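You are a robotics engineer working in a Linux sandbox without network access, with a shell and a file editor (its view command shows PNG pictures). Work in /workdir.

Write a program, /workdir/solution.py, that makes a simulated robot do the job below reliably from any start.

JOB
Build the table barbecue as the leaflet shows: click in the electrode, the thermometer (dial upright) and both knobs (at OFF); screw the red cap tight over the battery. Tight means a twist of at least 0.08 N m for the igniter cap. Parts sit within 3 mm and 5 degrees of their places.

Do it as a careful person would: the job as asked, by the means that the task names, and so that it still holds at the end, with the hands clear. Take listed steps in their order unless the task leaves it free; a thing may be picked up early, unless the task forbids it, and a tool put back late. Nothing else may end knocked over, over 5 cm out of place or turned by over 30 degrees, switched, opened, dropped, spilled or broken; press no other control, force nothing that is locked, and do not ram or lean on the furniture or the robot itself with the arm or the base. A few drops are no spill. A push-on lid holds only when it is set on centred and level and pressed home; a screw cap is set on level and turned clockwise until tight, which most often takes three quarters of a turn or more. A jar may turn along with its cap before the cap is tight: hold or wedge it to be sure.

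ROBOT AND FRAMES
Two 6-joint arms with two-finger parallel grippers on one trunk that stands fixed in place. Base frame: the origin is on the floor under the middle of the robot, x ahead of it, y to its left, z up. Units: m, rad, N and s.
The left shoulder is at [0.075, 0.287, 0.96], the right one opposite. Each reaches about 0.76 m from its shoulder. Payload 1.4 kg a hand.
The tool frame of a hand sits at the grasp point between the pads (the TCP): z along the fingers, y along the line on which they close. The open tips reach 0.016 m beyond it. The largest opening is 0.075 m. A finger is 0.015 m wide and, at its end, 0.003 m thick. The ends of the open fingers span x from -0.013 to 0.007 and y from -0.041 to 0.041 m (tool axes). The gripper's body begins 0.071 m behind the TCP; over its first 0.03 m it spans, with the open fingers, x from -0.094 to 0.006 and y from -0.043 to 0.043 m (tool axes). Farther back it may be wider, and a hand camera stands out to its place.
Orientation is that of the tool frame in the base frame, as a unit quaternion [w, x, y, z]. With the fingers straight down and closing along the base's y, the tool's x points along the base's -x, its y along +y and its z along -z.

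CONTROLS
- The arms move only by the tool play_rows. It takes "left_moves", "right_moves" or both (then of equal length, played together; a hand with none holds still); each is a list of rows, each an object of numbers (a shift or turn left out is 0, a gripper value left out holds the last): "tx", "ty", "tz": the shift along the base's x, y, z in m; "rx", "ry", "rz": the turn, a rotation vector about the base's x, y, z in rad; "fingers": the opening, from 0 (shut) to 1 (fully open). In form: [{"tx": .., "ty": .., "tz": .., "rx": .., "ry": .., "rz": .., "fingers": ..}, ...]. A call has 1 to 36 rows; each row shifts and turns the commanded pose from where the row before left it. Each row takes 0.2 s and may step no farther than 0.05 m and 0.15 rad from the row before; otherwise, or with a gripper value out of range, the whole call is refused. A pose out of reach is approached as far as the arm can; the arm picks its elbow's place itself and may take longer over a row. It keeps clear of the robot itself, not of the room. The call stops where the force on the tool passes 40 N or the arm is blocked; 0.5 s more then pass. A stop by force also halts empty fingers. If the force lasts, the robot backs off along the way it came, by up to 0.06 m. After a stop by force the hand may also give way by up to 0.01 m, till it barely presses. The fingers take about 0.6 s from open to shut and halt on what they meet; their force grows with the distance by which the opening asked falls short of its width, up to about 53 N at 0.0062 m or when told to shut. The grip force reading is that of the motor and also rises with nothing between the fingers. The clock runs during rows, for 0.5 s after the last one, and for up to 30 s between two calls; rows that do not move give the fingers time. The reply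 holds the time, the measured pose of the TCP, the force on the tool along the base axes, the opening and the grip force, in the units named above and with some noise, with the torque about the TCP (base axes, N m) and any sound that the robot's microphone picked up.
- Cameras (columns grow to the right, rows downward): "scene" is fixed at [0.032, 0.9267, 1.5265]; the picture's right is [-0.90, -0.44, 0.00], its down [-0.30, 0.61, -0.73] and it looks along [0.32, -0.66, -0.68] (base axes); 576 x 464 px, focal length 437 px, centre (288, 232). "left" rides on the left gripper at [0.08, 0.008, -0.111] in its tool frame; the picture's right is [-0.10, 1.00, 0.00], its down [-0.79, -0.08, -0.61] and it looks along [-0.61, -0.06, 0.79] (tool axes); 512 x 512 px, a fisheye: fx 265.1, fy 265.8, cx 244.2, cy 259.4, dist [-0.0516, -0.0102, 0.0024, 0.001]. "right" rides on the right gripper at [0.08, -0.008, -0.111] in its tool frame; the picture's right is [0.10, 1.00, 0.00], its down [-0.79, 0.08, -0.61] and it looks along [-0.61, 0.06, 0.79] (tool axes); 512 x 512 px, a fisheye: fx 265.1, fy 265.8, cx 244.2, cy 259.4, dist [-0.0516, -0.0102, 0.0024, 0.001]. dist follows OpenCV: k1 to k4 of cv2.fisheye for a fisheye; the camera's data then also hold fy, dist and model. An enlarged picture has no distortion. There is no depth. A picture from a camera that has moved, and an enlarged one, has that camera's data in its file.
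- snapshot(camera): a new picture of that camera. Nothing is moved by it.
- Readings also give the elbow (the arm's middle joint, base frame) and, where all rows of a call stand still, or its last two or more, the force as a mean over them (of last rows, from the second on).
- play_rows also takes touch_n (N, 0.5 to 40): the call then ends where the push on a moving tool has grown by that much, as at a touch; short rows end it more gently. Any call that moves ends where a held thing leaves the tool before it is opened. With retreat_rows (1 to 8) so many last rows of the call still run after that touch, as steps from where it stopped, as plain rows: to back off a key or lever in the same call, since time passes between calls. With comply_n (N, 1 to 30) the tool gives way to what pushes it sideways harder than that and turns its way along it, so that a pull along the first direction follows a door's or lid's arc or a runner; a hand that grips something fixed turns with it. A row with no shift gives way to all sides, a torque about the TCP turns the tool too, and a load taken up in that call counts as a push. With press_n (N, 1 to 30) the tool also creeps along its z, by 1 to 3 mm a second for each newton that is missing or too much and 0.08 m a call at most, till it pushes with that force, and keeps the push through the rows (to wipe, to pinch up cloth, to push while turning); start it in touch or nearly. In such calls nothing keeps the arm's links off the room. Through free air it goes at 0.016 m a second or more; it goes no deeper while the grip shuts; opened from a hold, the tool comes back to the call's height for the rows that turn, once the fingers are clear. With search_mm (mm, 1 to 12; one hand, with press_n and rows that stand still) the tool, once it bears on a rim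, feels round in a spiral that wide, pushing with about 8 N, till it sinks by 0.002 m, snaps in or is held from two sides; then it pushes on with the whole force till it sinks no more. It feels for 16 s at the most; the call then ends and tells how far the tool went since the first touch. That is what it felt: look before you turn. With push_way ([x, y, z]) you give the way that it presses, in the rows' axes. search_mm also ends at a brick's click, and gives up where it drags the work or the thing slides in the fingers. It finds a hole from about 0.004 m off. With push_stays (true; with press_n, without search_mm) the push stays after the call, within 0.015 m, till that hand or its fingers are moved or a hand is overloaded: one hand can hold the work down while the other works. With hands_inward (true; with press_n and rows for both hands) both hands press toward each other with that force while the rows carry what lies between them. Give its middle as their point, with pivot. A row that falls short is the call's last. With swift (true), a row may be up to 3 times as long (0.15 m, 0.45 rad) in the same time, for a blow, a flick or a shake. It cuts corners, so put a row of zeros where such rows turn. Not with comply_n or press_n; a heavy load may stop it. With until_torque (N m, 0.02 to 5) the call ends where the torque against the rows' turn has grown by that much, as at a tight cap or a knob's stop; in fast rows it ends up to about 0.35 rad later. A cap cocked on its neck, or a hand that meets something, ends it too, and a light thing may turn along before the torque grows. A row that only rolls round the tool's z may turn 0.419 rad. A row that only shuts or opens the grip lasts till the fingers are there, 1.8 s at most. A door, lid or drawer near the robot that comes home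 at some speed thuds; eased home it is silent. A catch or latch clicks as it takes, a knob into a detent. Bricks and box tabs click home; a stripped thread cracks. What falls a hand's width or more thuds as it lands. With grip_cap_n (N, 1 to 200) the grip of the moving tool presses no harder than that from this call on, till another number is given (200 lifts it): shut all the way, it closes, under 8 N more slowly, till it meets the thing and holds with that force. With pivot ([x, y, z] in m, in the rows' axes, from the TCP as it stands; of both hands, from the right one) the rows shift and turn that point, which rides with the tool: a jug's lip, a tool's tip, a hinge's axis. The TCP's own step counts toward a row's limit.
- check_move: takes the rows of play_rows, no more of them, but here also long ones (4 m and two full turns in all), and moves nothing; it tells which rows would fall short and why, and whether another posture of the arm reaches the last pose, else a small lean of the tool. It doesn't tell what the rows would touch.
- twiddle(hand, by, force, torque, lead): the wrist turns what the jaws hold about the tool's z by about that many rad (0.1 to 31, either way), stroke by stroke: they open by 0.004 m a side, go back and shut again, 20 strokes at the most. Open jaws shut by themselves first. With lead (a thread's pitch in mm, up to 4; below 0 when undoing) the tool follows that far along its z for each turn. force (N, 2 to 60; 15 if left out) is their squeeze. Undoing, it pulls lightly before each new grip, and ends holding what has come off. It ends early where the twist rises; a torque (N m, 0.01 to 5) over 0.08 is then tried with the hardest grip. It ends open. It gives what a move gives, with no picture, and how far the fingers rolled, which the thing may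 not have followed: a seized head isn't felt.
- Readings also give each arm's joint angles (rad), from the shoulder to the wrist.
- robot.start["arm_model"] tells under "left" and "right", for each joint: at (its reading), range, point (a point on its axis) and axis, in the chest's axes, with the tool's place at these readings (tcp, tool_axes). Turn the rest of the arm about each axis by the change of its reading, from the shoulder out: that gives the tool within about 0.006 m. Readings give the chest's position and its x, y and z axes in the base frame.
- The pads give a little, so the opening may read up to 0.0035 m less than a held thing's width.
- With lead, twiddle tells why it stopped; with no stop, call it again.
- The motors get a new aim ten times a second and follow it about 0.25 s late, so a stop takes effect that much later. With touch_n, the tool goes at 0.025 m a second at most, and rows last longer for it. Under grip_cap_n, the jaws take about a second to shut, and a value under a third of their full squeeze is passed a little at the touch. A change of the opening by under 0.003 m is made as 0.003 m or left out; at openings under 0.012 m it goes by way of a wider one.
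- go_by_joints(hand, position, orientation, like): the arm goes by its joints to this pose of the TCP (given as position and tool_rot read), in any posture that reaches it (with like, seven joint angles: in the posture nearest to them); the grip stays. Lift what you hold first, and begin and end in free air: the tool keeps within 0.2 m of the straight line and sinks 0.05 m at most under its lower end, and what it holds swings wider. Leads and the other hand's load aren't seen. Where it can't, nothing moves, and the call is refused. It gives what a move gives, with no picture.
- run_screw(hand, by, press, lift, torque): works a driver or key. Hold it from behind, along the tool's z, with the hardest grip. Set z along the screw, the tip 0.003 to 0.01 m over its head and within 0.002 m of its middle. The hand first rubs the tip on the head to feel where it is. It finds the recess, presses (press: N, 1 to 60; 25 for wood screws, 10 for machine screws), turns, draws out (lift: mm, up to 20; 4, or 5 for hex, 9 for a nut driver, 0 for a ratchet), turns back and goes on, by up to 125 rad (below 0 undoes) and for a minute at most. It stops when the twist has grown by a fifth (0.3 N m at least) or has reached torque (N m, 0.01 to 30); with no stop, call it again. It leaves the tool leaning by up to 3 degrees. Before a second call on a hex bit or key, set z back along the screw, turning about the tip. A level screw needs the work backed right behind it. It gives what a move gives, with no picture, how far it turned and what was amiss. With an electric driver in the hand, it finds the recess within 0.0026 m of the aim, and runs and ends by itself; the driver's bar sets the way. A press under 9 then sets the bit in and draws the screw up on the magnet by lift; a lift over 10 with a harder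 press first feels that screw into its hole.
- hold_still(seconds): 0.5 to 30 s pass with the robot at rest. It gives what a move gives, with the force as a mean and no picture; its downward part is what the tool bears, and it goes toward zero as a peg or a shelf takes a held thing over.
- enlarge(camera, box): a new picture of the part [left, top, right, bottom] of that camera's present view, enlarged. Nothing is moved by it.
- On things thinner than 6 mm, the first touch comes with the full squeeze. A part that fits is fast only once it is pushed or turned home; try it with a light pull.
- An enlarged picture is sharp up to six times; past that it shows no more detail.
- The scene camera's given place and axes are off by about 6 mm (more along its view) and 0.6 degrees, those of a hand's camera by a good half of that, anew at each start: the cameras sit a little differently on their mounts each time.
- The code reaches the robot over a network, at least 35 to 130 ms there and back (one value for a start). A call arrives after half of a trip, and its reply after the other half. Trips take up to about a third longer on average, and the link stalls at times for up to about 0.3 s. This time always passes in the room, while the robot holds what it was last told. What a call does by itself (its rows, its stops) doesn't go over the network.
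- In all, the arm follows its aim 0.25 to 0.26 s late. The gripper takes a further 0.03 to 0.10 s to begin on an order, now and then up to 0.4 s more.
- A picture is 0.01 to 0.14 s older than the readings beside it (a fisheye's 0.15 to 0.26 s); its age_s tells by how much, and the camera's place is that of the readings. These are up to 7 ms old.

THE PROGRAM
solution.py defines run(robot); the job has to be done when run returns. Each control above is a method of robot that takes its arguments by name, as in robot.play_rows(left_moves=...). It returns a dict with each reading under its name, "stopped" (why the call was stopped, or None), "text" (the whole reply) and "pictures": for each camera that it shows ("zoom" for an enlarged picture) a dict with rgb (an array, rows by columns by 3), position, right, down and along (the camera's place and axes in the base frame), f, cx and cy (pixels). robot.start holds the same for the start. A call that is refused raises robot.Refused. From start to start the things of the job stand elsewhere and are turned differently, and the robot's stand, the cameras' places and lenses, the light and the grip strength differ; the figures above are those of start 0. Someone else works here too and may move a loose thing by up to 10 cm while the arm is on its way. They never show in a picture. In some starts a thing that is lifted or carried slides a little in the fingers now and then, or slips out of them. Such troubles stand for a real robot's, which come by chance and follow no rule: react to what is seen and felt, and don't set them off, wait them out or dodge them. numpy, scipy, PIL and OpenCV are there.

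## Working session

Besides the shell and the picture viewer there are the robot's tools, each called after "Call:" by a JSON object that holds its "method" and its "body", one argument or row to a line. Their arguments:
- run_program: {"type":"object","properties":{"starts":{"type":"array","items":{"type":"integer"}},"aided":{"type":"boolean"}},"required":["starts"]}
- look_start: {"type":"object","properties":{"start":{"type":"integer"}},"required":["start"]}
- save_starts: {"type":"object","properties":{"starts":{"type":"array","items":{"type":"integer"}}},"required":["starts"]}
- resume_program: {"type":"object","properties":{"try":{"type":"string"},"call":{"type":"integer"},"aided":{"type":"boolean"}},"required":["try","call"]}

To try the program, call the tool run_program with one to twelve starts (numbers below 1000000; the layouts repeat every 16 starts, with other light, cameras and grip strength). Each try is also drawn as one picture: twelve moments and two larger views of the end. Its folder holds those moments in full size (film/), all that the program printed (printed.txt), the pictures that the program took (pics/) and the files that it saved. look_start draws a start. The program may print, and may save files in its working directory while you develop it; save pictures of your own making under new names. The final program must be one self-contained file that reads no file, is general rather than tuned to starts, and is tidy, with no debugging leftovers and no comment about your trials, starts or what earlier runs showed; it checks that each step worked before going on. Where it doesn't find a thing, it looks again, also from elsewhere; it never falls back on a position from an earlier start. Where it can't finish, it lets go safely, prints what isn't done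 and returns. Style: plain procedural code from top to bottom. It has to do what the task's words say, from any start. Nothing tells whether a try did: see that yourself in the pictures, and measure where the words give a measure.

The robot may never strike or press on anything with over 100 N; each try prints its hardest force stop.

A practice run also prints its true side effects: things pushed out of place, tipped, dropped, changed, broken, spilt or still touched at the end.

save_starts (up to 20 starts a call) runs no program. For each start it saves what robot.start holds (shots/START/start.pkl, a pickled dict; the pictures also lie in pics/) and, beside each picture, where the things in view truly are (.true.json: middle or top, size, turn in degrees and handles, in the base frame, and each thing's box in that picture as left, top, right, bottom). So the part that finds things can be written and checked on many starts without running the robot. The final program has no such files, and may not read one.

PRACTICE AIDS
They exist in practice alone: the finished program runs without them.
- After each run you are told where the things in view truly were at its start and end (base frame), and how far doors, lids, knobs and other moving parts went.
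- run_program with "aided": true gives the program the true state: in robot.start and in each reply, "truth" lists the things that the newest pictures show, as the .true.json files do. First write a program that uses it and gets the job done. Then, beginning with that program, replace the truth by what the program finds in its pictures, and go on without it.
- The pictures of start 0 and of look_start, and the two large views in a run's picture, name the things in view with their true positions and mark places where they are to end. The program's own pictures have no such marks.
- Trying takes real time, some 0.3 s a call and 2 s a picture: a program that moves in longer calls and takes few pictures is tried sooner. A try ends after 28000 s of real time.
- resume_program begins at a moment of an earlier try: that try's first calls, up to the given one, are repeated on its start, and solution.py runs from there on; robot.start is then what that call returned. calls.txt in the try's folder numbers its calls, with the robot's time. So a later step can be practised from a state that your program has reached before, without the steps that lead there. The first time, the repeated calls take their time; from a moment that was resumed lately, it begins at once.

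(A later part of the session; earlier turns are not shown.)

```bash
cd /workdir; cat src/g_motion.py src/h_sight.py
```

```text
# ---------------------------------------------------------------- moving an arm

RIG = {"heard": "", "surveyed": False}
SLAB = shell([block(0, 0, 2000, 2000, -500, 0, "table")], 9000)
TRUNK = shell([block(30, 0, 135, 440, 760, 858, "hand"), block(-55, 0, 45, 45, 840, 1600, "hand")]
              + [lathe([(66, 840), (66, 1000)], "hand", 60, y, sides=12) for y in (-300, 300)], 9000)
CUPBOARD = shell([block(-107, -841, 160, 350, 453, 1200, "green"), block(-192, -841, 35, 330, 437, 453, "white"),
                  block(-287, -841, 20, 60, 480, 650, "steel")], 9000)
UNKNOWN_ROOM = shell([block(830, -600, 500, 450, 1150, 2000, "table"), block(1000, 0, 550, 2000, 0, 2000, "table")], 9000)
TABLETOP = np.array([(x, y, 0) for x in (-0.497, 0.06) for y in (-0.5, 0.48)])
UNSEEN = 0.11
PARKED = {"left": pose(pointing(0.8), (0.22, 0.48, 0.97)), "right": pose(pointing(-0.8), (0.23, -0.49, 0.89))}


class Trouble(Exception):
    """A step did not go as planned."""


def call(control, **arguments):
    try:
        reply = getattr(RIG["robot"], control)(**arguments)
    except RIG["robot"].Refused as refusal:
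        raise Trouble(f"the robot refused a move: {refusal}")
    note_readings(reply)
    RIG["heard"] += " " + (reply.get("heard") or "")
    return reply


def row_of(step):
    return dict(zip(("tx", "ty", "tz", "rx", "ry", "rz"), np.asarray(step, float).tolist()))


def play(hand, rows, **options):
    """Plays rows, in as many calls as it takes, and tells why they were stopped, if they were."""
    for first in range(0, len(rows), 36):
        stopped, load = call("play_rows", **{hand + "_moves": rows[first:first + 36]}, **options)["stopped"], load_of(hand)
        if stopped:
            ARMS[hand]["heading"] = np.zeros(6)
        if load and ("left the tool" in (stopped or "") or ARMS[hand]["gap"] < NODES[load]["width"] - 6 * MM):
            lose(load, True)
            raise Trouble("it slipped out")
        if stopped:
            return stopped
    return None


def set_fingers(hand, gap, squeeze=200, wait=1):
    play(hand, [{"fingers": float(np.clip(gap / WIDEST, 0, 1))}] + [{}] * wait, grip_cap_n=squeeze)


def drive(hand, path, pace=1.0, wait=1, gap=None, **options):
    """Goes through these true joint angles; each joint is led by as much as its friction holds it back."""
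    arm, commands = ARMS[hand], []
    heading, before = arm["heading"], arm["heading"]
    for k, q in enumerate(path):
        if k:
            ahead = path[min(k + 3, len(path) - 1)] - path[k - 1]
            heading = np.where(abs(ahead) > 0.3 * FRICTION, np.sign(ahead), heading)
        commands.append(forward(hand, q - joint_errors(hand, q)[0] + (heading - before) * arm["friction"]))
    arm["heading"] = heading
    rows, last = [], commands[0]
    for T, following in zip(commands[1:], commands[2:] + [None]):
        if following is None or row_share(step_to(last, following)) > pace:
            step = step_to(last, T)
            count = 1 + int(row_share(step) / pace)
            rows += [row_of(step / count)] * count
            last = T
    if gap is not None:
        rows[0] = dict(rows[0], fingers=min(gap / WIDEST, 1.0))
    return play(hand, rows + [{}] * wait, **options)


def row_share(step):
    return max(norm(step[:3]) / 0.045, norm(step[3:]) / 0.14)


def straight(hand, aim):
    """The joint angles along a straight line of the tool."""
    start = where(hand)
    step = step_to(start, aim)
    path = joints_for(hand, np.array([nudge(start, step * t) for t in np.linspace(0, 1, 2 + int(4 * row_share(step)))]))
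    if np.isnan(path).any():
        raise Trouble("out of reach")
    return path


def glide(hand, aim, pace=0.5, **options):
    return drive(hand, straight(hand, aim), pace, **options)


def offset_to(hand, aim, points):
    """The shift that takes the middle of these points of the tool to where the aim puts it."""
    return (carry(aim, points) - carry(where(hand), points)).mean(0)


def shove(hand, points, move, wrist=(0, 0, 0)):
    """A short move of these points of the tool by the three big joints, while the wrist's joints turn as given.

    What a joint falls short by when it turns back teaches its friction."""
    arm, q = ARMS[hand], true_joints(hand)
    J = joint_motion(hand, q, carry(where(hand), points).mean(0))[:3]
    step = np.r_[np.linalg.solve(J[:, :3], move - J[:, 3:] @ wrist), wrist]
    heading, before, force = arm["heading"], arm["encoders"] + arm["lag"], arm["force"]
    drive(hand, [q, q + step], 0.4, 2)
    if norm(arm["force"] - force) < 6:
        short = (step - arm["encoders"] - arm["lag"] + before) * arm["heading"] * (arm["heading"] * heading < 0)
        arm["friction"] = np.clip(arm["friction"] + 0.2 * short, 0.2 * FRICTION, 3 * FRICTION)


def wrist_turns(hand, aim, lean, twist):
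    """What the wrist's joints have to turn by, leaving out what is within this lean, or this twist about the vertical."""
    q = true_joints(hand)
    step = straight(hand, aim)[-1] - q
    left = np.r_[0, 0, 0, np.where(abs(step[3:5]) < lean * np.array([1, 0.6]), step[3:5], 0), 0]
    about_vertical = joint_motion(hand, q, aim[:3, 3])[5]
    if abs(about_vertical[5]) > 0.4:
        step[5] += about_vertical @ left / about_vertical[5]
    return (step - left)[3:] * (1, 1, abs(step[5]) > twist)


def home_in(hand, aim, points, tolerance, lean=2 * DEG, twist=1.5 * DEG, tries=6):
    """Small corrections until the tool is at the aim; tells whether it was there already. Height counts less."""
    for turn in range(tries):
        move, wrist = offset_to(hand, aim, points), wrist_turns(hand, aim, lean, twist)
        if norm(move * (1, 1, 0.35)) < tolerance and not wrist.any():
            return turn == 0
        shove(hand, points, move * np.interp(norm(move), (MM, 4 * MM), (0.7, 0.95)), 0.9 * wrist)
    return False


def lower(hand, aim, points, stride=0.0025, up=UP):
    """Goes down in short strides that also take out the drift, till it is at the aim or comes to rest on something.

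    The wrist, which sticks most, is kept still over the first of them."""
    arm, stalls, behind, spent = ARMS[hand], 0, 0.0, np.zeros(3)
    free, start = arm["force"] @ up + 3, -offset_to(hand, aim, points) @ up
    while stalls < 2 and arm["force"] @ up < free + 4:
        move = offset_to(hand, aim, points)
        height = -move @ up
        if height < 0.7 * MM:
            return
        down = min(stride, height + 0.5 * MM)
        aside = (np.clip(spent + 0.6 * (move + height * up), -3 * MM, 3 * MM) - spent) * (stalls == 0)
        spent += aside
        level = shift(*(height - down) * up) @ aim
        wrist = wrist_turns(hand, level, 3 * DEG, 2 * DEG)
        bend = (straight(hand, level)[-1] - true_joints(hand))[3]
        if not wrist[0] and bend * arm["heading"][3] > 0 and height < start - 7 * MM:
            wrist[0] = np.clip(bend, -4.5 * down, 4.5 * down)
        shove(hand, points, aside - down * up, wrist)
        sunk = height + offset_to(hand, aim, points) @ up
        stalls = stalls + 1 if sunk < 0.4 * down else 0
        behind = max(behind + down - sunk, 0) * (sunk < 0.8 * down)
        if not behind:
            free = arm["force"] @ up
    if behind > 2 * MM:
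        shove(hand, points, (behind - 2 * MM) * up)


def room_bodies():
    """The wall that the leaflet's stand is backed against, and the cupboard that hangs on it."""
    if not things("stand"):
        return [(UNKNOWN_ROOM, np.eye(4))]
    return [(SLAB, where("stand") @ pose(rot_y(-np.pi / 2), (0.055, 0, 0))), (CUPBOARD, where("stand"))]


def within_table(points):
    """How far these points lie inside the edge of the table."""
    local = carry(inverse(where("stand")), points)[..., :2]
    return np.minimum(local - TABLETOP[0, :2], TABLETOP[-1, :2] - local).min(-1)


def obstacles(*apart):
    """All that stands in the room, but for these things and what the hands carry."""
    bodies = [(kind_of(name)["shell"], where(name)) for name in things() if name not in apart and not holder_of(name)]
    return bodies + room_bodies() + [(TRUNK, np.eye(4))] + [(SLAB, raised(where("table"), UNSEEN))] * (not RIG["surveyed"])


def hand_body(hand):
    return hand_at(ARMS[hand]["gap"])["shell"], where(hand)


def arm_dots(hand, postures):
    """Dots on the hand, on what it carries and round the wrist and the forearm, for each posture."""
    dots = hand_at(ARMS[hand]["gap"])["shell"]["dots"][::2]
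    load = load_of(hand)
    if load:
        held = kind_of(load)["shell"]["dots"]
        dots = np.vstack([dots, carry(NODES[load]["T"], held[::1 + len(held) // 300])])
    ball = unit(np.array(list(itertools.product((-1, 0, 1), repeat=3)), float))[::2]
    result = []
    for q in postures:
        points, axes, T = arm_chain(hand, q)
        motor = points[4] - np.outer((0.03, 0.055), axes[4]) * SIDE[hand]
        result.append(np.vstack([carry(T, dots), forearm_points(hand, q), (motor[:, None] + 0.033 * ball).reshape(-1, 3)]))
    return np.array(result)


def route(hand, goal, margin):
    """Joint angles along a free way to this posture: direct, or else from two random trees that grow together."""
    start = true_joints(hand)
    bodies = obstacles() + [(SLAB, where("table")), hand_body(other(hand))]
    reach = np.array([0.5, 0.5, 0.4, 0.25, 0.2, 0.15])
    ends = [(q, clearance(arm_dots(hand, [q]), bodies)[0]) for q in (start, goal)]

    def between(a, b):
        return np.linspace(a, b, 2 + int(norm((b - a) * reach) / 0.01))

    def free(postures, growth):
        needed = np.min([min(room * 0.75, room - MM) + growth * norm((postures - q) * reach) for q, room in ends], 0)
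        return (clearance(arm_dots(hand, postures), bodies, margin + MM) >= np.minimum(needed, margin)).all()

    def open_way(a, b, growth=0.15):
        """Near its ends a way may be as tight as they are."""
        postures = between(a, b)[1:]
        return all(free(postures[k::4], growth) for k in (2, 0, 1, 3) if k < len(postures))

    def over(q, height):
        """A posture with the tool at least this high, drawn in towards the shoulder if it has to be."""
        T = forward(hand, q)
        inward = unit((arm_base(hand) - T[:3, 3]) * (1, 1, 0))
        ups = joints_for(hand, np.array([shift(*inward * d) @ raised(T, max(height - T[2, 3], 0)) for d in np.arange(8) / 100]))
        return ups[np.argmax(np.minimum(arm_room(hand, ups), 0.06))]

    way = [start, goal] if open_way(start, goal) else None
    for height in table_height() + np.arange(0.06, 0.3, 0.02):
        a, b = over(start, height), over(goal, height)
        if not way and arm_room(hand, np.array([a, b])).min() > 0 and open_way(a, b):
            way = [start, a, b, goal] if open_way(start, a, 0.02) and open_way(b, goal, 0.02) else None
    pick = np.random.default_rng(0)
    trees = [[[start]], [[goal]]]
    for turn in range(500):
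        if way:
            break
        own, far = trees[turn % 2], trees[1 - turn % 2]
        towards = start + pick.random() * (goal - start) + pick.standard_normal(6) * 0.5 - (0, 0.3, 0, 0, 0, 0)
        branch = min(own, key=lambda chain: norm((chain[-1] - towards) * reach))
        step = towards - branch[-1]
        q = branch[-1] + step * min(1, pick.choice((0.02, 0.06, 0.15)) / norm(step * reach))
        if arm_room(hand, q) > 0.04 and open_way(branch[-1], q):
            own.append(branch + [q])
            facing = min(far, key=lambda chain: norm((chain[-1] - q) * reach))
            if open_way(q, facing[-1]):
                way = (own[-1] + facing[::-1])[::-1 if turn % 2 else 1]
    if not way:
        if margin < 0.01:
            raise Trouble("no free way")
        return route(hand, goal, margin * 0.6)
    legs, k = [], 0
    while k < len(way) - 1:
        last = next(j for j in range(len(way) - 1, k, -1) if j == k + 1 or open_way(way[k], way[j]))
        legs.append(between(way[k], way[last]))
        k = last
    return legs


def arm_room(hand, q):
    return joint_room(q - ARMS[hand]["errors"][ZEROS])


def travel(hand, aim, alone=True, gap=None):
    """Takes the tool to a pose in free air; the other arm first gets out of the way."""
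    if alone and norm(where(other(hand))[:3, 3] - PARKED[other(hand)][:3, 3]) > 0.04:
        travel(other(hand), PARKED[other(hand)], False)
    goal = joints_for(hand, aim)
    if arm_room(hand, goal) < 0:
        raise Trouble("out of reach")
    legs = route(hand, goal, 0.02)
    for leg in legs:
        if drive(hand, leg, 0.6 if load_of(hand) else 0.9, 3 if leg is legs[-1] else 1, gap):
            raise Trouble("the arm met something on its way")
    if row_share(step_to(where(hand), aim)) > 0.6:
        raise Trouble("the arm fell short")


# ---------------------------------------------------------------- looking at things that are known

GAZE = np.array([-0.17, 0, 0.985])
PLATE_MESH = solid([block(30, 0, 125, 430, 780, 840, "hand")])
LINK_MESH = solid([block(0, 0, 36, 36, -30, 290, "hand")])


def picture(hand, around=None):
    """A new picture of a hand's camera, enlarged about these points if any are given."""
    camera = hand + " camera"
    pixels = project(ARMS[hand]["lens"], carry(inverse(where(camera)), around if around is not None else np.zeros((1, 3))))
    middle, half = (pixels.max(0) + pixels.min(0)) / 2, max(np.ptp(pixels, axis=0).max() / 2 + 10, 45)
    if around is None or half > 150:
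        lens = RIG["robot"].snapshot(camera=hand)["pictures"][hand]
    else:
        box = np.r_[np.clip(middle - half, 0, 472), np.clip(middle + half, 40, 512)]
        lens = RIG["robot"].enlarge(camera=hand, box=[int(v) for v in box])["pictures"]["zoom"] | {"box": box}
    return dict(lens, hand=hand, q=ARMS[hand]["q"], gap=ARMS[hand]["gap"])


def in_the_way(*apart):
    """The meshes that may hide something, with their poses."""
    meshes = [(kind_of(name)["mesh"], where(name)) for name in things() if name not in apart] + [(PLATE_MESH, np.eye(4))]
    for hand in HANDS:
        q = true_joints(hand)
        joints, swing = arm_chain(hand, q)[0], rot_z(SIDE[hand] * q[0])
        meshes += [(hand_at(ARMS[hand]["gap"])["mesh"], where(hand)), (LINK_MESH, pose(swing @ rot_y(q[1]), joints[1])),
                   (LINK_MESH, pose(swing @ rot_y(q[1] + q[2]), joints[2]) @ shift(-0.06, 0, 0))]
    return meshes


def mesh_error(name, camera):
    """A mesh that is a little too large or too small is seen at a wrong distance."""
    return np.c_[doubt(0.15, 0.15, 0.15, 0.15), np.r_[0.012 * (middle_of(name) - where(camera)[:3, 3]), 0, 0, 0]]


def sight(name, lens, T, spread, tries, enough=0.58):
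    """Fits a thing to a picture, from this pose and then from others about it, without changing the belief."""
    C, facts, others = where(lens["hand"] + " camera"), kind_of(name), in_the_way(name)

    def better(result):
        return result if result["score"] > best["score"] + 0.005 and result["count"] > 0.6 * first["count"] else best

    best = first = fit(lens, C, facts["mesh"], T, spread, others)
    if tries == 1 or first["count"] < 40:
        return best
    for step in np.random.default_rng(0).standard_normal((tries - 1, 6)) @ spread.T:
        if best["score"] < enough:
            best = better(fit(lens, C, facts["mesh"], nudge(T, step), spread * 0.7, others))
    for _ in range(3):
        before = best
        for echo in facts["echoes"]:
            best = better(fit(lens, C, facts["mesh"], best["T"] @ echo, spread * 0.3, others, 2))
        if best is before:
            break
    return best


def wanderings(name, boldness):
    """The ways in which a thing may have moved unnoticed, each with the gain in score and the number of edge points
    that it takes to show it. A held thing swings between the pads more readily than it slides."""
    wander = NODES[name]["wander"] * boldness
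    if holder_of(name):
        return [(1.5 * wander[:, 4:5], 0.05, 50), (wander, 0.11, 100 * (kind_of(name)["shell"]["high"][1] > 0.03))]
    return [(wander, 0.06 if NODES[name]["seat"] is None else 0.1, 0)]


def sunk(name, T):
    """Whether a seated thing at this pose would reach down into what it sits on."""
    node = NODES[name]
    return node["seat"] is not None and carry(inverse(where(node["parent"]) @ node["seat"]) @ T,
                                              kind_of(name)["mesh"]["points"])[:, 2].min() < -1.8 * MM


def observe(name, lens, boldness=1.0, tries=5, least=0.45):
    """Corrects the belief by a thing in a picture; None if too little of it is in view, else whether it was there.

    Only a clearly better fit shows that the thing has wandered; then what was known of its pose is given up."""
    camera, turn = lens["hand"] + " camera", both(where(NODES[name]["parent"])[:3, :3])
    known, error = spread_against(name, camera), mesh_error(name, camera)
    cov = known @ known.T + error @ error.T
    result, wandered = sight(name, lens, where(name), root_of(cov), 1), None
    if result["count"] < 40:
        return None
    for wander, gain, count in wanderings(name, boldness) if result["score"] < 0.66 or tries > 9 else ():
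        wide = sight(name, lens, where(name), root_of(cov + turn @ wander @ wander.T @ turn.T), tries, 0.58 if tries < 10 else 1)
        step = step_to(where(name), wide["T"])
        far = step @ wide["info"] @ np.linalg.solve(np.eye(6) + cov @ wide["info"], step) > 20
        if wide["score"] > result["score"] + (gain if far else 0.01) and wide["count"] > 0.6 * result["count"]:
            if not far or wide["count"] > count and not sunk(name, wide["T"]):
                result, wandered = wide, wander if far else None
    if result["score"] < least:
        return False
    if wandered is not None:
        loosen(name, wandered)
    take_fit(name, camera, result, error)
    return True


def share_in_view(name, lens, meshes=None):
    """How much of a thing is in the picture and not behind these meshes, or else behind anything."""
    back, dots = inverse(where(lens["hand"] + " camera")), kind_of(name)["shell"]["dots"]
    X = carry(back @ where(name), dots[::1 + len(dots) // 60])
    depth = first_hits(unit(X), [(mesh, back @ T) for mesh, T in meshes or in_the_way(name)])[0]
    return np.mean(in_picture(lens, project(lens, X)) & (X[:, 2] > 0) & (depth > norm(X) - 5 * MM))


def take_bearings(lens):
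    """Corrects the belief by the firebox; where that is not seen in its place, the arm's calibration is doubted.

    Tells whether it was there, or None if too little of it shows."""
    hand, camera = lens["hand"], lens["hand"] + " camera"
    share = share_in_view("firebox", lens) if things("firebox") else 0
    if share < 0.15:
        return None
    if calibrated(hand):
        seen = observe("firebox", lens)
        if seen or share < 0.35:
            return seen or None
    kept, places = BELIEF["cov"].copy(), ARMS[hand]["places"][ZEROS]
    BELIEF["cov"][places, places] += (0.3 * ZERO_ERROR) ** 2
    loosen(camera, doubt(1, 1, 0.2, 0.2))
    if observe("firebox", lens, tries=16, least=0.5):
        return True
    BELIEF["cov"] = kept
    return False if share > 0.35 else None


def calibrated(hand):
    return bool(norm(spread_against("table", hand + " camera")[3:5]).max() < DEG)


def corners_of(name):
    body = kind_of(name)["shell"]
    return carry(where(name), np.stack(np.meshgrid(*zip(body["low"], body["high"])), -1).reshape(-1, 3))


def find_own_fingers(hand, lens):
    camera = hand + " camera"
    result = fit(lens, where(camera), solid(finger_pieces(ARMS[hand]["gap"])), where(hand),
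                 spread_against(hand, camera), [(solid(WRIST_PIECES[:2]), where(hand))], 5)
    if result["score"] > 0.45:
        take_fit(hand, camera, result, doubt(0.3, 0.3, 0.3, 0.3))
    return result["score"]


def view_of(hand, point, turn=0.0, distances=(0.3, 0.26, 0.22, 0.34)):
    """A free pose of the tool from which its camera sees this point, as nearly from above as may be."""
    bodies = obstacles() + [(SLAB, raised(where("table"), 0.11))]
    heading = np.arctan2(*(point - arm_base(hand))[1::-1]) + turn
    for pitch, distance in itertools.product(np.arange(0, 1, 0.1), distances):
        R = pointing(heading, pitch)
        T = pose(R, point - R @ (ARMS[hand]["mount"][:3, 3] + distance * GAZE))
        q = joints_for(hand, T)
        if arm_room(hand, q) > 0.12 and clearance(arm_dots(hand, [q]), bodies, 0.04)[0] > 0.03:
            return T
    raise Trouble("no view of it")
```

```bash
cd /workdir; cat src/i_find.py
```

```text
# ---------------------------------------------------------------- finding things by their colours

# how each paint differs from the table in lightness, two tints and busyness: the mean, then the spread
LOOKS = {"table": (0, 0, 0, -4.2, 0.22, 0.025, 0.035, 0.8), "green": (-0.4, -0.38, 0, -3.7, 0.35, 0.12, 0.08, 1),
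         "grey": (-0.35, -0.03, 0.1, -3.5, 0.35, 0.03, 0.04, 0.9), "steel": (0.05, 0.04, -0.05, -2.6, 0.38, 0.08, 0.16, 0.8),
         "brass": (-0.6, 0.45, -1.4, -2.6, 0.3, 0.15, 0.45, 0.8), "black": (-0.7, -0.03, 0.08, -2.3, 0.3, 0.08, 0.07, 0.8),
         "iron": (-0.55, 0, 0.03, -2.2, 0.3, 0.03, 0.035, 0.55), "shade": (-0.7, 0, 0.03, -2.2, 0.35, 0.03, 0.04, 0.6),
         "white": (0.25, 0.04, -0.04, -2.3, 0.2, 0.035, 0.06, 0.6),
         "red": (-0.4, 1.4, -0.75, -3, 0.35, 0.45, 0.3, 0.9), "blue": (-0.6, -0.3, 0.65, -2.2, 0.35, 0.22, 0.4, 0.6),
         "brown": (-0.55, 0.2, -0.38, -3.1, 0.25, 0.08, 0.13, 0.9), "wood": (-0.3, 0.34, -0.42, -3.4, 0.25, 0.08, 0.1, 0.8),
         "beech": (-0.25, 0.42, -0.8, -3.6, 0.35, 0.1, 0.18, 0.9), "hand": (-0.8, 0.03, 0, -4, 0.3, 0.04, 0.07, 0.7),
         "lime": (-0.3, -0.7, -0.25, -2.1, 0.35, 0.3, 0.2, 0.6), "paper": (0.2, 0.02, -0.05, -3, 0.3, 0.06, 0.08, 1)}
STOCK = {"firebox": 1, "hood": 1, "grate": 2, "tent": 3, "rack": 1, "burner": 2, "cup": 1, "thermometer": 1, "knob": 2,
         "cap": 1, "battery": 1, "electrode": 1}
MERITS = {"stand": 0.42, "firebox": 0.7, "hood": 0.75, "rack": 0.6, "cup": 0.55, "thermometer": 0.6}
VIEWS = [("left", -0.26, 0, 0), ("left", -0.24, -0.03, -0.9), ("left", -0.38, -0.12, -0.4), ("left", -0.38, 0.28, 0),
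         ("left", -0.19, 0.3, 0), ("right", -0.26, -0.05, 0.3), ("right", -0.38, -0.22, 0), ("right", -0.19, -0.27, 0),
         ("right", -0.38, -0.4, 0), ("right", -0.14, -0.4, 0)]
# the tone in which the marks of a round thing stand out, and dots (mm) where it is higher (1) or lower (-1) than about them
MARKS = {"knob": (0, [(x, y, 23.7, 1 if abs(x) < 2 else -1) for x in (-3, -1, 1, 3) for y in range(4, 13)]),
         "thermometer": (1, [(*rot_z(-2.4) @ (r, 0, 36), 1) for r in range(4, 14)]
                         + [(*rot_z(a) @ (15, 0, 36), -1) for a in np.linspace(0.82, 1.46, 10)])}
LOST = {}
FALLEN = set()
CELL = 0.003
IN_RACK = 0.006
OVERHEAD = ((0.01, 0.01, 1), (0.7, 0, 1), (-0.7, 0, 1), (0, 0.7, 1), (0, -0.7, 1))
ON_TABLE = doubt(4, 1, 0.2, 3)
ASKEW = doubt(3, 3, 4, 4)
WANDERS = {"firebox": doubt(1.5, 0, 0, 0.7), "stand": doubt(1.5, 0, 0, 0.7), "thermometer": doubt(4, 2, 3, 3)}


def note_table_tone(lens, points):
    """Judges the tones of the bare table from these points of it, some of which may lie under things not yet found."""
    camera = lens["hand"] + " camera"
    pixels = project(lens, carry(inverse(where(camera)), points))
    pixels = pixels[sample(in_the_open(lens).astype(np.uint8), pixels[None])[0] * in_picture(lens, pixels) > 0]
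    if len(pixels) > 150:
        found = sample(picture_tones(lens), pixels[None, ::1 + len(pixels) // 500])[0]
        odds = likelihoods(found[None] - found[:, None], ("table", "grey", "green"))
        plain = found[norm(found[:, 1:] - found[np.log(odds.sum(0) + 10).sum(1).argmax(), 1:]) < 0.04]
        NODES[camera]["tone"] = np.r_[np.percentile(plain[:, 0], 65), np.median(plain[:, 1:], 0)]


def likelihoods(marks, paints):
    looks = np.array([LOOKS[name] for name in paints], np.float32).reshape(-1, 2, 4)[..., :marks.shape[-1]]
    return np.array([(1 + np.square((marks - mean) / spread).sum(-1) / 6) ** -5 / spread.prod() for mean, spread in looks])


def paint_odds(lens):
    """For each paint, how much each pixel speaks for it (up to 1) or against it (down to -1)."""
    if "odds" not in lens:
        marks = picture_tones(lens) - NODES[lens["hand"] + " camera"]["tone"].astype(np.float32)
        if "box" not in lens:
            slope = np.hypot(*np.gradient(marks[..., 0]))
            marks = np.dstack([marks, np.log(cv2.GaussianBlur(slope, (0, 0), 1.5) + 0.004)])
        likely = likelihoods(marks, PAINTS)
        lens["odds"] = np.clip(np.log(likely / (likely.mean(0) + 0.3 * likely[0])) / 2 + 0.3, -1, 1)
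        lens["odds"][PAINT_NUMBER["steel"]] *= 0.4
    return lens["odds"]


def in_the_open(lens, *apart):
    """Marks the pixels that no known thing covers."""
    height, width = lens["rgb"].shape[:2]
    covered = np.zeros((height, width), np.uint8)
    for mesh, T in in_the_way(*apart):
        corners = carry(inverse(where(lens["hand"] + " camera")) @ T, mesh["points"])[mesh["faces"]]
        rims = np.concatenate([np.linspace(corners[:, k], corners[:, (k + 1) % 4], 5, False, axis=1) for k in range(4)], 1)
        for rim in project(lens, rims[(corners[..., 2] > 0.005).all(1)]):
            cv2.fillPoly(covered, [np.clip(rim, -3000, 3000).astype(np.int32)], 1)
    pixels = np.stack(np.meshgrid(np.arange(width), np.arange(height)), -1)
    return in_picture(lens, pixels) & (cv2.dilate(covered, np.ones((7, 7), np.uint8)) == 0)


def unexplained(lens):
    """The distance of what is known to be in each pixel, the odds of each paint beyond those of the paint that is
    known to be there, and where the known things have no edge."""
    C, (height, width) = where(lens["hand"] + " camera"), lens["rgb"].shape[:2]
    directions = rays(lens, np.stack(np.meshgrid(np.arange(1, width, 2), np.arange(1, height, 2)), -1))
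    bodies = [(mesh, inverse(C) @ T) for mesh, T in in_the_way()]
    hits = [first_hits(rows.reshape(-1, 3), bodies)[:3] for rows in np.array_split(directions, 16)]
    depth, paint, normal = (np.concatenate(parts).reshape(*directions.shape[:2], -1) for parts in zip(*hits))
    marks = np.dstack([normal, paint, np.log(depth) * 10]).astype(np.float32)
    edges = (cv2.dilate(marks, np.ones((3, 3))) - cv2.erode(marks, np.ones((3, 3)))).max(2) > 0.6
    depth, paint, plain = (v.repeat(2, 0).repeat(2, 1) for v in (depth[..., 0], paint[..., 0], ~edges))
    odds = paint_odds(lens)
    return depth.astype(np.float32), np.maximum(odds - np.take_along_axis(odds, paint[None], 0).clip(0), -1), plain


def is_round(kind_name):
    return KINDS[kind_name]["turns"] == ROUND or kind_name == "knob"


@functools.cache
def poses_on_table(kind_name, fallen):
    """The thermometer may also stand on its stem, on the table or in the rack; what has fallen may lie any way up."""
    facts = KINDS[kind_name]
    if not fallen:
        return list(facts["rests"]) + [np.eye(4), shift(0, 0, IN_RACK)] * (kind_name == "thermometer")
    rolls = range(0 if is_round(kind_name) or facts["turns"] == 2 else -150, 181, 30)
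    turns = [rot_x(pitch * DEG) @ rot_y(roll * DEG) for roll in rolls for pitch in (0, -25, 25, -50, 50)
             if not (is_round(kind_name) and pitch or kind_name in ("grate", "hood") and abs(roll) > 60)]
    spans = [facts["mesh"]["points"] @ R.T for R in turns]
    return [pose(R, -span.min(0) - np.ptp(span, axis=0) * (0.5, 0.5, 0)) for R, span in zip(turns, spans)]


@functools.cache
def surface_dots(kind_name, fallen, rest, eyes):
    """Dots with their paints on what shows of a thing from these places; dots with their directions on its edges."""
    mesh, T = KINDS[kind_name]["mesh"], poses_on_table(kind_name, fallen)[rest]
    points = carry(T, mesh["points"])
    pick, dots, paints = np.random.default_rng(0), [], []
    for eye in np.array(eyes):
        directions = unit(pick.uniform(points.min(0), points.max(0), (600 // len(eyes), 3)) - eye)
        depth, paint, _, body = first_hits(directions, [(mesh, shift(*-eye) @ T)])
        dots.append((eye + directions * depth[:, None])[body == 0])
        paints.append(paint[body == 0])
    dots, paints = np.vstack(dots), np.concatenate(paints)
    count = int(np.clip(np.ptp(points, axis=0).max() * 1000, 40, 70 if fallen else 120))
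    some = pick.permutation(len(dots))[:count]
    above = pose(rot_x(np.pi), eyes[0])
    edges = edge_points(dict(f=2000, cx=9000, cy=9000, rgb=np.empty((18000, 18000, 0))), mesh, inverse(above) @ T, [], 2)
    few = slice(0, None, 1 + len(edges["P"]) // count)
    return dots[some], paints[some], carry(above, edges["P"][few]), -np.arctan2(*edges["across"][few].T[::-1])


def likely_poses(kind_name, lens, area, yaws, news=None):
    """For the three places among these level points that look most like a kind of thing, how much they do so and its
    likeliest poses there. What has fallen is sought among the known things, by the news in the picture."""
    facts, C, fallen = KINDS[kind_name], where(lens["hand"] + " camera"), news is not None
    size = norm(np.ptp(facts["mesh"]["points"], axis=0))
    cell = max(CELL, size / (40 if fallen else 70))
    rim = 2 + int(norm(carry(np.array(poses_on_table(kind_name, fallen)), facts["mesh"]["points"])[..., :2]).max() / cell)
    xs, ys = (np.arange(area[:, k].min() - rim * cell, area[:, k].max() + (rim + 1) * cell, cell) for k in (0, 1))
    plane = np.stack(np.meshgrid(xs, ys, area[:1, 2], indexing="ij"), -1)[:, :, 0]
    if fallen:
        depth, odds, plain = news
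    else:
        bare = in_the_open(lens, {"firebox": "stand", "hood": "stand", "thermometer": "rack"}.get(kind_name))
        if kind_name == "stand":
            bare &= cv2.blur(paint_odds(lens)[PAINT_NUMBER["green"]], (21, 21)) < 0.3
        depth, odds, plain = bare * np.float32(9), paint_odds(lens), np.ones_like(bare)
    down, right = np.gradient(picture_tones(lens), axis=(0, 1)) * plain[..., None]
    slopes = cv2.GaussianBlur(np.dstack([(right * right).sum(2), (right * down).sum(2), (down * down).sum(2)]), (0, 0),
                              0.5 * cell * lens["f"] / norm(C[:3, 3] - area.mean(0)))

    @functools.cache
    def level_view(level):
        """Where a level of the space over the table is in the picture, whether it shows, and how its edges run."""
        X = carry(inverse(C), plane + 2 * cell * level * UP)
        pixels = project(lens, X)
        shows = in_picture(lens, pixels) & (sample(depth, pixels) > (norm(X) - 0.02 if fallen else 4.5))
        shows &= within_table(plane) > -0.01 if things("stand") else True
        x, y = map(unit, np.gradient(pixels, axis=(0, 1)))
        M = sample(slopes, pixels)[..., [[0, 1], [1, 2]]]
        xx, xy, yy = (np.einsum("...i,...ij,...j", a, M, b) for a, b in ((x, x), (x, y), (y, y)))
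        return pixels, shows.astype(np.float32), (shows * (xx - yy + 2j * xy) / (xx + yy + 0.0004)).astype(np.complex64)

    @functools.cache
    def layer(level, paint):
        return sample(odds[paint], level_view(level)[0]) * level_view(level)[1]

    def mean_over(dots, yaw, values):
        cells = np.rint(dots @ rot_z(yaw).T / (cell, cell, 2 * cell)).astype(int) + (rim, rim, 0)
        return sum(values(n, k, np.s_[i:i + len(xs) - 2 * rim, j:j + len(ys) - 2 * rim])
                   for n, (i, j, k) in enumerate(cells.tolist())) / len(dots)

    eyes = (tuple(C[:3, 3] - area.mean(0)),) if kind_name == "stand" else OVERHEAD
    poses, maps = [], []
    for rest, T in enumerate(poses_on_table(kind_name, fallen)):
        dots, paints, edges, across = surface_dots(kind_name, fallen, rest, eyes)
        repeats = (ROUND if is_round(kind_name) else facts["turns"]) if abs(T[2, 2]) > 0.99 else 1
        for yaw in yaws[:len(yaws) // repeats]:
            twice = np.exp(-2j * (across + yaw)).astype(np.complex64)
            colour = mean_over(dots, yaw, lambda n, k, part: layer(k, paints[n])[part])
            lines = mean_over(edges, yaw, lambda n, k, part: level_view(k)[2][part] * twice[n]).real
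            shown = mean_over(dots[::4], yaw, lambda n, k, part: level_view(k)[1][part])
            poses.append(spin(yaw) @ T)
            maps.append((colour + lines) / (1 + np.maximum(shown, 0.5) * 3) * 2)
    maps, poses, plane, found = np.array(maps), np.array(poses), plane[rim:-rim, rim:-rim], []
    maps[:, cKDTree(area).query(plane)[0] > 0.015] = -1
    for _ in range(3):
        top = maps.max()
        near = norm(plane - plane[np.unravel_index(maps.argmax(), maps.shape)[1:]]) < max(0.025, size / 3)
        local, group = maps[:, near], []
        while len(group) < 5 and local.max() > max(0.4 * top, 0.15):
            k, place = np.unravel_index(local.argmax(), local.shape)
            group.append(shift(*plane[near][place]) @ poses[k])
            local[(poses[:, :3, :3] * poses[k, :3, :3]).sum((1, 2)) > 1 + 2 * np.cos(0.6)] = -1
        found += [(top, group)] * bool(group)
        maps[:, near] = -1
    return found


def colour_match(name, lens, T):
    """How well a thing at this pose suits the picture's colours, how bare the table is about it, and what share shows."""
    back, mesh = inverse(where(lens["hand"] + " camera")), kind_of(name)["mesh"]
    outline = project(lens, carry(back @ T, mesh["points"]))
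    margin = 0.009 * lens["f"] / norm((back @ T)[:3, 3])
    pixels = np.stack(np.meshgrid(*np.linspace(outline.min(0) - margin, outline.max(0) + margin, 60).T), -1).reshape(-1, 2)
    directions = rays(lens, pixels)
    depth, paint, _, body = first_hits(directions, [(mesh, back @ T)])
    shows = in_picture(lens, pixels)
    shows &= first_hits(directions, [(m, back @ S) for m, S in in_the_way(name)])[0] > depth - 2 * MM
    own = shows & (body == 0)
    if own.sum() < 20:
        return -1.0, -1.0, 0.0
    away = cKDTree(pixels[body == 0]).query(pixels)[0]
    ring = shows & (away > 0.4 * margin) & (away < margin)
    column, row = pixels[shows].astype(int).T
    odds = np.zeros(len(pixels))
    odds[shows] = paint_odds(lens)[paint[shows], row, column]
    return (np.average(odds[own], weights=np.bincount(paint[own])[paint[own]] ** -0.6), odds[ring].sum() / (ring.sum() + 10),
            own.sum() / (body == 0).sum())


def turn_to_marks(name, lens, T):
    """The turn about its axis that brings a round thing to where its marks are seen; None if they do not show."""
    tone, dots = MARKS[NODES[name]["kind"]]
    dots, signs = np.array(dots)[:, :3] * MM, np.array(dots)[:, 3]
    T = inverse(where(lens["hand"] + " camera")) @ T
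    eye = carry(inverse(T), np.zeros(3)) - dots.mean(0)
    turns = np.array([spin(a) for a in np.arange(360) * DEG])
    blurred = cv2.GaussianBlur(picture_tones(lens)[..., tone], (0, 0), 0.4 * MM * lens["f"] / norm(eye))
    match = sample(blurred, project(lens, carry(T @ turns, dots))) @ signs / len(signs)
    REPORT_MARKS(name, lens, unit(eye)[2], match)
    return turns[match.argmax()] if unit(eye)[2] > 0.2 and match.max() - np.median(match) > 0.08 else None


def weigh_pose(name, kind_name, lens, guess, T, fallen):
    """Enters a thing at a guessed pose, on trial, and fits it to the picture from T; the merit tells how much it looks
    like it. Unless it has fallen it is taken to stand on the table."""
    camera = lens["hand"] + " camera"
    leaning = 3.0 if kind_name == "thermometer" else 0.05
    set_node(name, "table", inverse(where("table")) @ (T if fallen else guess),
             doubt(40, 40, 40, 40) if fallen else doubt(40, 0.3 + leaning / 4, leaning, 30), kind=kind_name,
             wander=ASKEW if fallen else WANDERS.get(kind_name, ON_TABLE), seat=None)
    size = norm(np.ptp(kind_of(name)["mesh"]["points"], axis=0))
    if fallen:
        middle = middle_of(name)
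        ray = np.r_[0.04 * (middle - where(camera)[:3, 3]), 0, 0, 0]
        spread = root_of((lambda A: A @ A.T)(np.c_[lever(T[:3, 3] - middle) @ doubt(2 + 12 * size, 2, 9, 5), ray]))
        result = sight(name, lens, sight(name, lens, T, spread, 3, 0.62)["T"], 0.6 * spread, 2, 0.7)
    else:
        slant = np.diag([0, 0, 1, 1, 1, 0]) @ lever(T[:3, 3] - where("table")[:3, 3]) @ spread_against("table", camera)
        spread = np.c_[slant, doubt(2 + 12 * size, 0.5 + leaning / 4, leaning, 4), mesh_error(name, camera)]
        spread = root_of(spread @ spread.T)
        result = sight(name, lens, T, spread, 12 if norm(slant[3]) > DEG else 3, 0.62)
    turn = turn_to_marks(name, lens, result["T"]) if kind_name in MARKS and "box" in lens else None
    if turn is not None:
        T = result["T"] @ turn
        NODES[name]["T"] = NODES[name]["T"] @ turn
        result = sight(name, lens, T, 0.5 * spread + np.outer(np.r_[0, 0, 0, T[:3, 2]], np.r_[0, 0, 0, T[:3, 2]]) * 2 * DEG, 1)
    colour, bare, shown = colour_match(name, lens, result["T"])
    enough = shown > (0.5 if fallen else np.interp(size, (0.15, 0.25), (0.8, 0.55)))
    return dict(result, colour=colour, bare=bare, shown=shown, guess=guess, entered=NODES[name]["T"],
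                merit=(result["score"] + 0.4 * colour + 0.3 * min(bare, 0)) * enough)


def forget(name):
    NODES[name].pop("kind", None)
    NODES[name]["parent"] = "table"


def lose(name, fallen=False):
    """Gives up what was known of a thing, but for the place about which to look for it."""
    LOST[name] = middle_of(name) * (1, 1, 0) + (table_height() + 0.02) * UP
    FALLEN.update([name] * fallen)
    forget(name)


def find_one(name, kind_name, lens, places, fallen=False):
    """Enters a thing at the first of these places where it bears a closer look."""
    camera = lens["hand"] + " camera"
    weighed = (sorted((weigh_pose(name, kind_name, lens, T, T, fallen) for T in guesses), key=lambda result: -result["merit"])
               for guesses in places)
    for results in sorted(weighed, key=lambda results: -results[0]["merit"]) if fallen else weighed:
        best = results[0]
        REPORT(name, lens, best)
        if best["merit"] > 0.48 and kind_name not in ("stand", "firebox", "hood"):
            view = picture(lens["hand"], carry(best["T"], kind_of(name)["mesh"]["points"]))
            best = max((weigh_pose(name, kind_name, view, result["guess"], result["T"], fallen) for result in results
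                        if result["merit"] > best["merit"] - 0.3), key=lambda result: result["merit"])
            REPORT(name, view, best)
        if best["merit"] > MERITS.get(kind_name, 0.65) and best["score"] > np.interp(best["colour"], (0.3, 0.5), (0.48, 0.4)):
            NODES[name]["T"] = best["entered"]
            take_fit(name, camera, best, mesh_error(name, camera))
            return True
        forget(name)
    return False


def find_in(lens, kind_name, area, yaws=np.arange(0, 360, 10) * DEG):
    """Enters the things of one kind that are missing and show in this picture."""
    for name in names_of(kind_name):
        if name not in things():
            places = [group for _, group in likely_poses(kind_name, lens, area, yaws)]
            if kind_name == "thermometer" and things("rack") and share_in_view("rack", lens) > 0.3:
                places.insert(0, [where("rack") @ shift(0, y, IN_RACK) for y in (-0.03, 0.03)])
            if not find_one(name, kind_name, lens, places):
                return


def find_fallen(name, lens, area):
    """Enters a thing that lies any way up over these points of the table, on it or on top of other things."""
    kind_name, news, places = name.split()[0], unexplained(lens), []
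    reach = norm(np.ptp(KINDS[kind_name]["mesh"]["points"], axis=0)) / 3
    bodies = [(kind_of(thing)["shell"], where(thing)) for thing in things()]
    for height in (0, 0.03, 0.065, 0.1):
        level = (area + height * UP)[(clearance(area[:, None] + (height - 0.01) * UP, bodies, 1) < reach) | (height == 0)]
        if len(level):
            places += likely_poses(kind_name, lens, level, np.arange(0, 360, 10) * DEG, news)
    places = [group for _, group in sorted(places, key=lambda place: -place[0])[:5]]
    if find_one(name, kind_name, lens, places, True):
        FALLEN.add(name)


def names_of(kind_name):
    count = STOCK.get(kind_name, 1)
    return [kind_name] if count == 1 else [f"{kind_name} {k + 1}" for k in range(count)]


def missing():
    return [name for kind_name in STOCK for name in names_of(kind_name) if name not in things()]


def table_points():
    grid = np.stack(np.meshgrid(*np.linspace(TABLETOP[0, :2], TABLETOP[-1, :2], 80).T, [0]), -1).reshape(-1, 3)
    return carry(where("stand"), grid)


def find_stand():
    """The leaflet's stand marks the table's place, and with it the wall's and the cupboard's."""
    ahead = np.stack(np.meshgrid(np.linspace(0.25, 1, 75), np.linspace(-0.3, 0.7, 50), [table_height()]), -1).reshape(-1, 3)
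    for hand in HANDS[::-1]:
        travel(hand, PARKED[hand], False)
        lens = dict(RIG["robot"].snapshot(camera="scene")["pictures"]["scene"], hand="scene")
        set_node("scene camera", None, camera_pose(lens), doubt(7, 7, 0.6, 0.6))
        note_table_tone(lens, ahead[ahead[:, 0] < 0.6])
        if "tone" in NODES["scene camera"]:
            find_in(lens, "stand", ahead[ahead[:, 0] > 0.45], np.arange(-15, 16, 5) * DEG)
        if things("stand"):
            return loosen("stand", doubt(12, 0, 0, 0.5))
    raise Trouble("the table is not to be seen")


def table_in_view(hand):
    points = table_points()
    return points[unit(points - where(hand + " camera")[:3, 3]) @ where(hand)[:3, :3] @ GAZE > 0.72]


def find_firebox_anew(lens):
    """What is known of the firebox is given up only if it is clearly seen elsewhere."""
    node, cov = dict(NODES["firebox"]), BELIEF["cov"].copy()
    forget("firebox")
    find_in(lens, "firebox", table_in_view(lens["hand"]))
    if not things("firebox"):
        NODES["firebox"], BELIEF["cov"] = node, cov


def look_about(hand):
    """Takes a wide picture and checks what is known against it; a loose thing that is not in its place is lost."""
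    lens, camera = picture(hand), hand + " camera"
    if take_bearings(lens) is False and calibrated(hand):
        find_firebox_anew(lens)
    for name in things(*STOCK, "stand") * calibrated(hand):
        offset = carry(inverse(where(camera)), middle_of(name))
        if name == "stand":
            observe(name, lens, least=0.55)
        elif NODES[name]["parent"] == "table" and name != "firebox" and norm(offset) < 0.36 and unit(offset)[2] > 0.68:
            if share_in_view(name, lens) > 0.6 and observe(name, lens, tries=3) is False and not look_closely(name, hand):
                lose(name)
    return lens


def scan(hand):
    """Looks about and searches the middle of the picture for what is missing."""
    lens, camera = look_about(hand), hand + " camera"
    if not load_of(hand):
        find_own_fingers(hand, lens)
    note_table_tone(lens, table_points())
    for kind_name in STOCK:
        points = table_in_view(hand)
        if len(points) and "tone" in NODES[camera] and (kind_name == "firebox" or calibrated(hand)):
            find_in(lens, kind_name, points)


def scan_from(hand, point, turn):
    try:
        travel(hand, view_of(hand, point, turn))
    except Trouble:
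        return
    scan(hand)


def survey(rounds, wanted):
    """Looks over the table from a set of places, turned anew in each round, till the things wanted are found."""
    for extra in rounds:
        for hand, x, y, turn in VIEWS:
            if extra and not set(missing()) & set(wanted):
                return
            scan_from(hand, carry(where("stand"), np.array([x - extra / 20, y, 0.03])), turn + extra)


def search(wanted):
    """Looks for what has gone from its place: about that place first, then, if it is wanted now, all over the table."""
    RIG["surveyed"] = False
    for name, point in list(LOST.items()):
        hand = HANDS[int(point[1] < -0.03)]
        for turn, nearer in ((0, 0), (0.6, 0.05), (-0.6, -0.05)):
            if name in missing():
                scan_from(hand, point - (nearer, 0, 0), turn)
    LOST.clear()
    survey((0.2, -0.3, 0.7), wanted)
    RIG["surveyed"] = True
```

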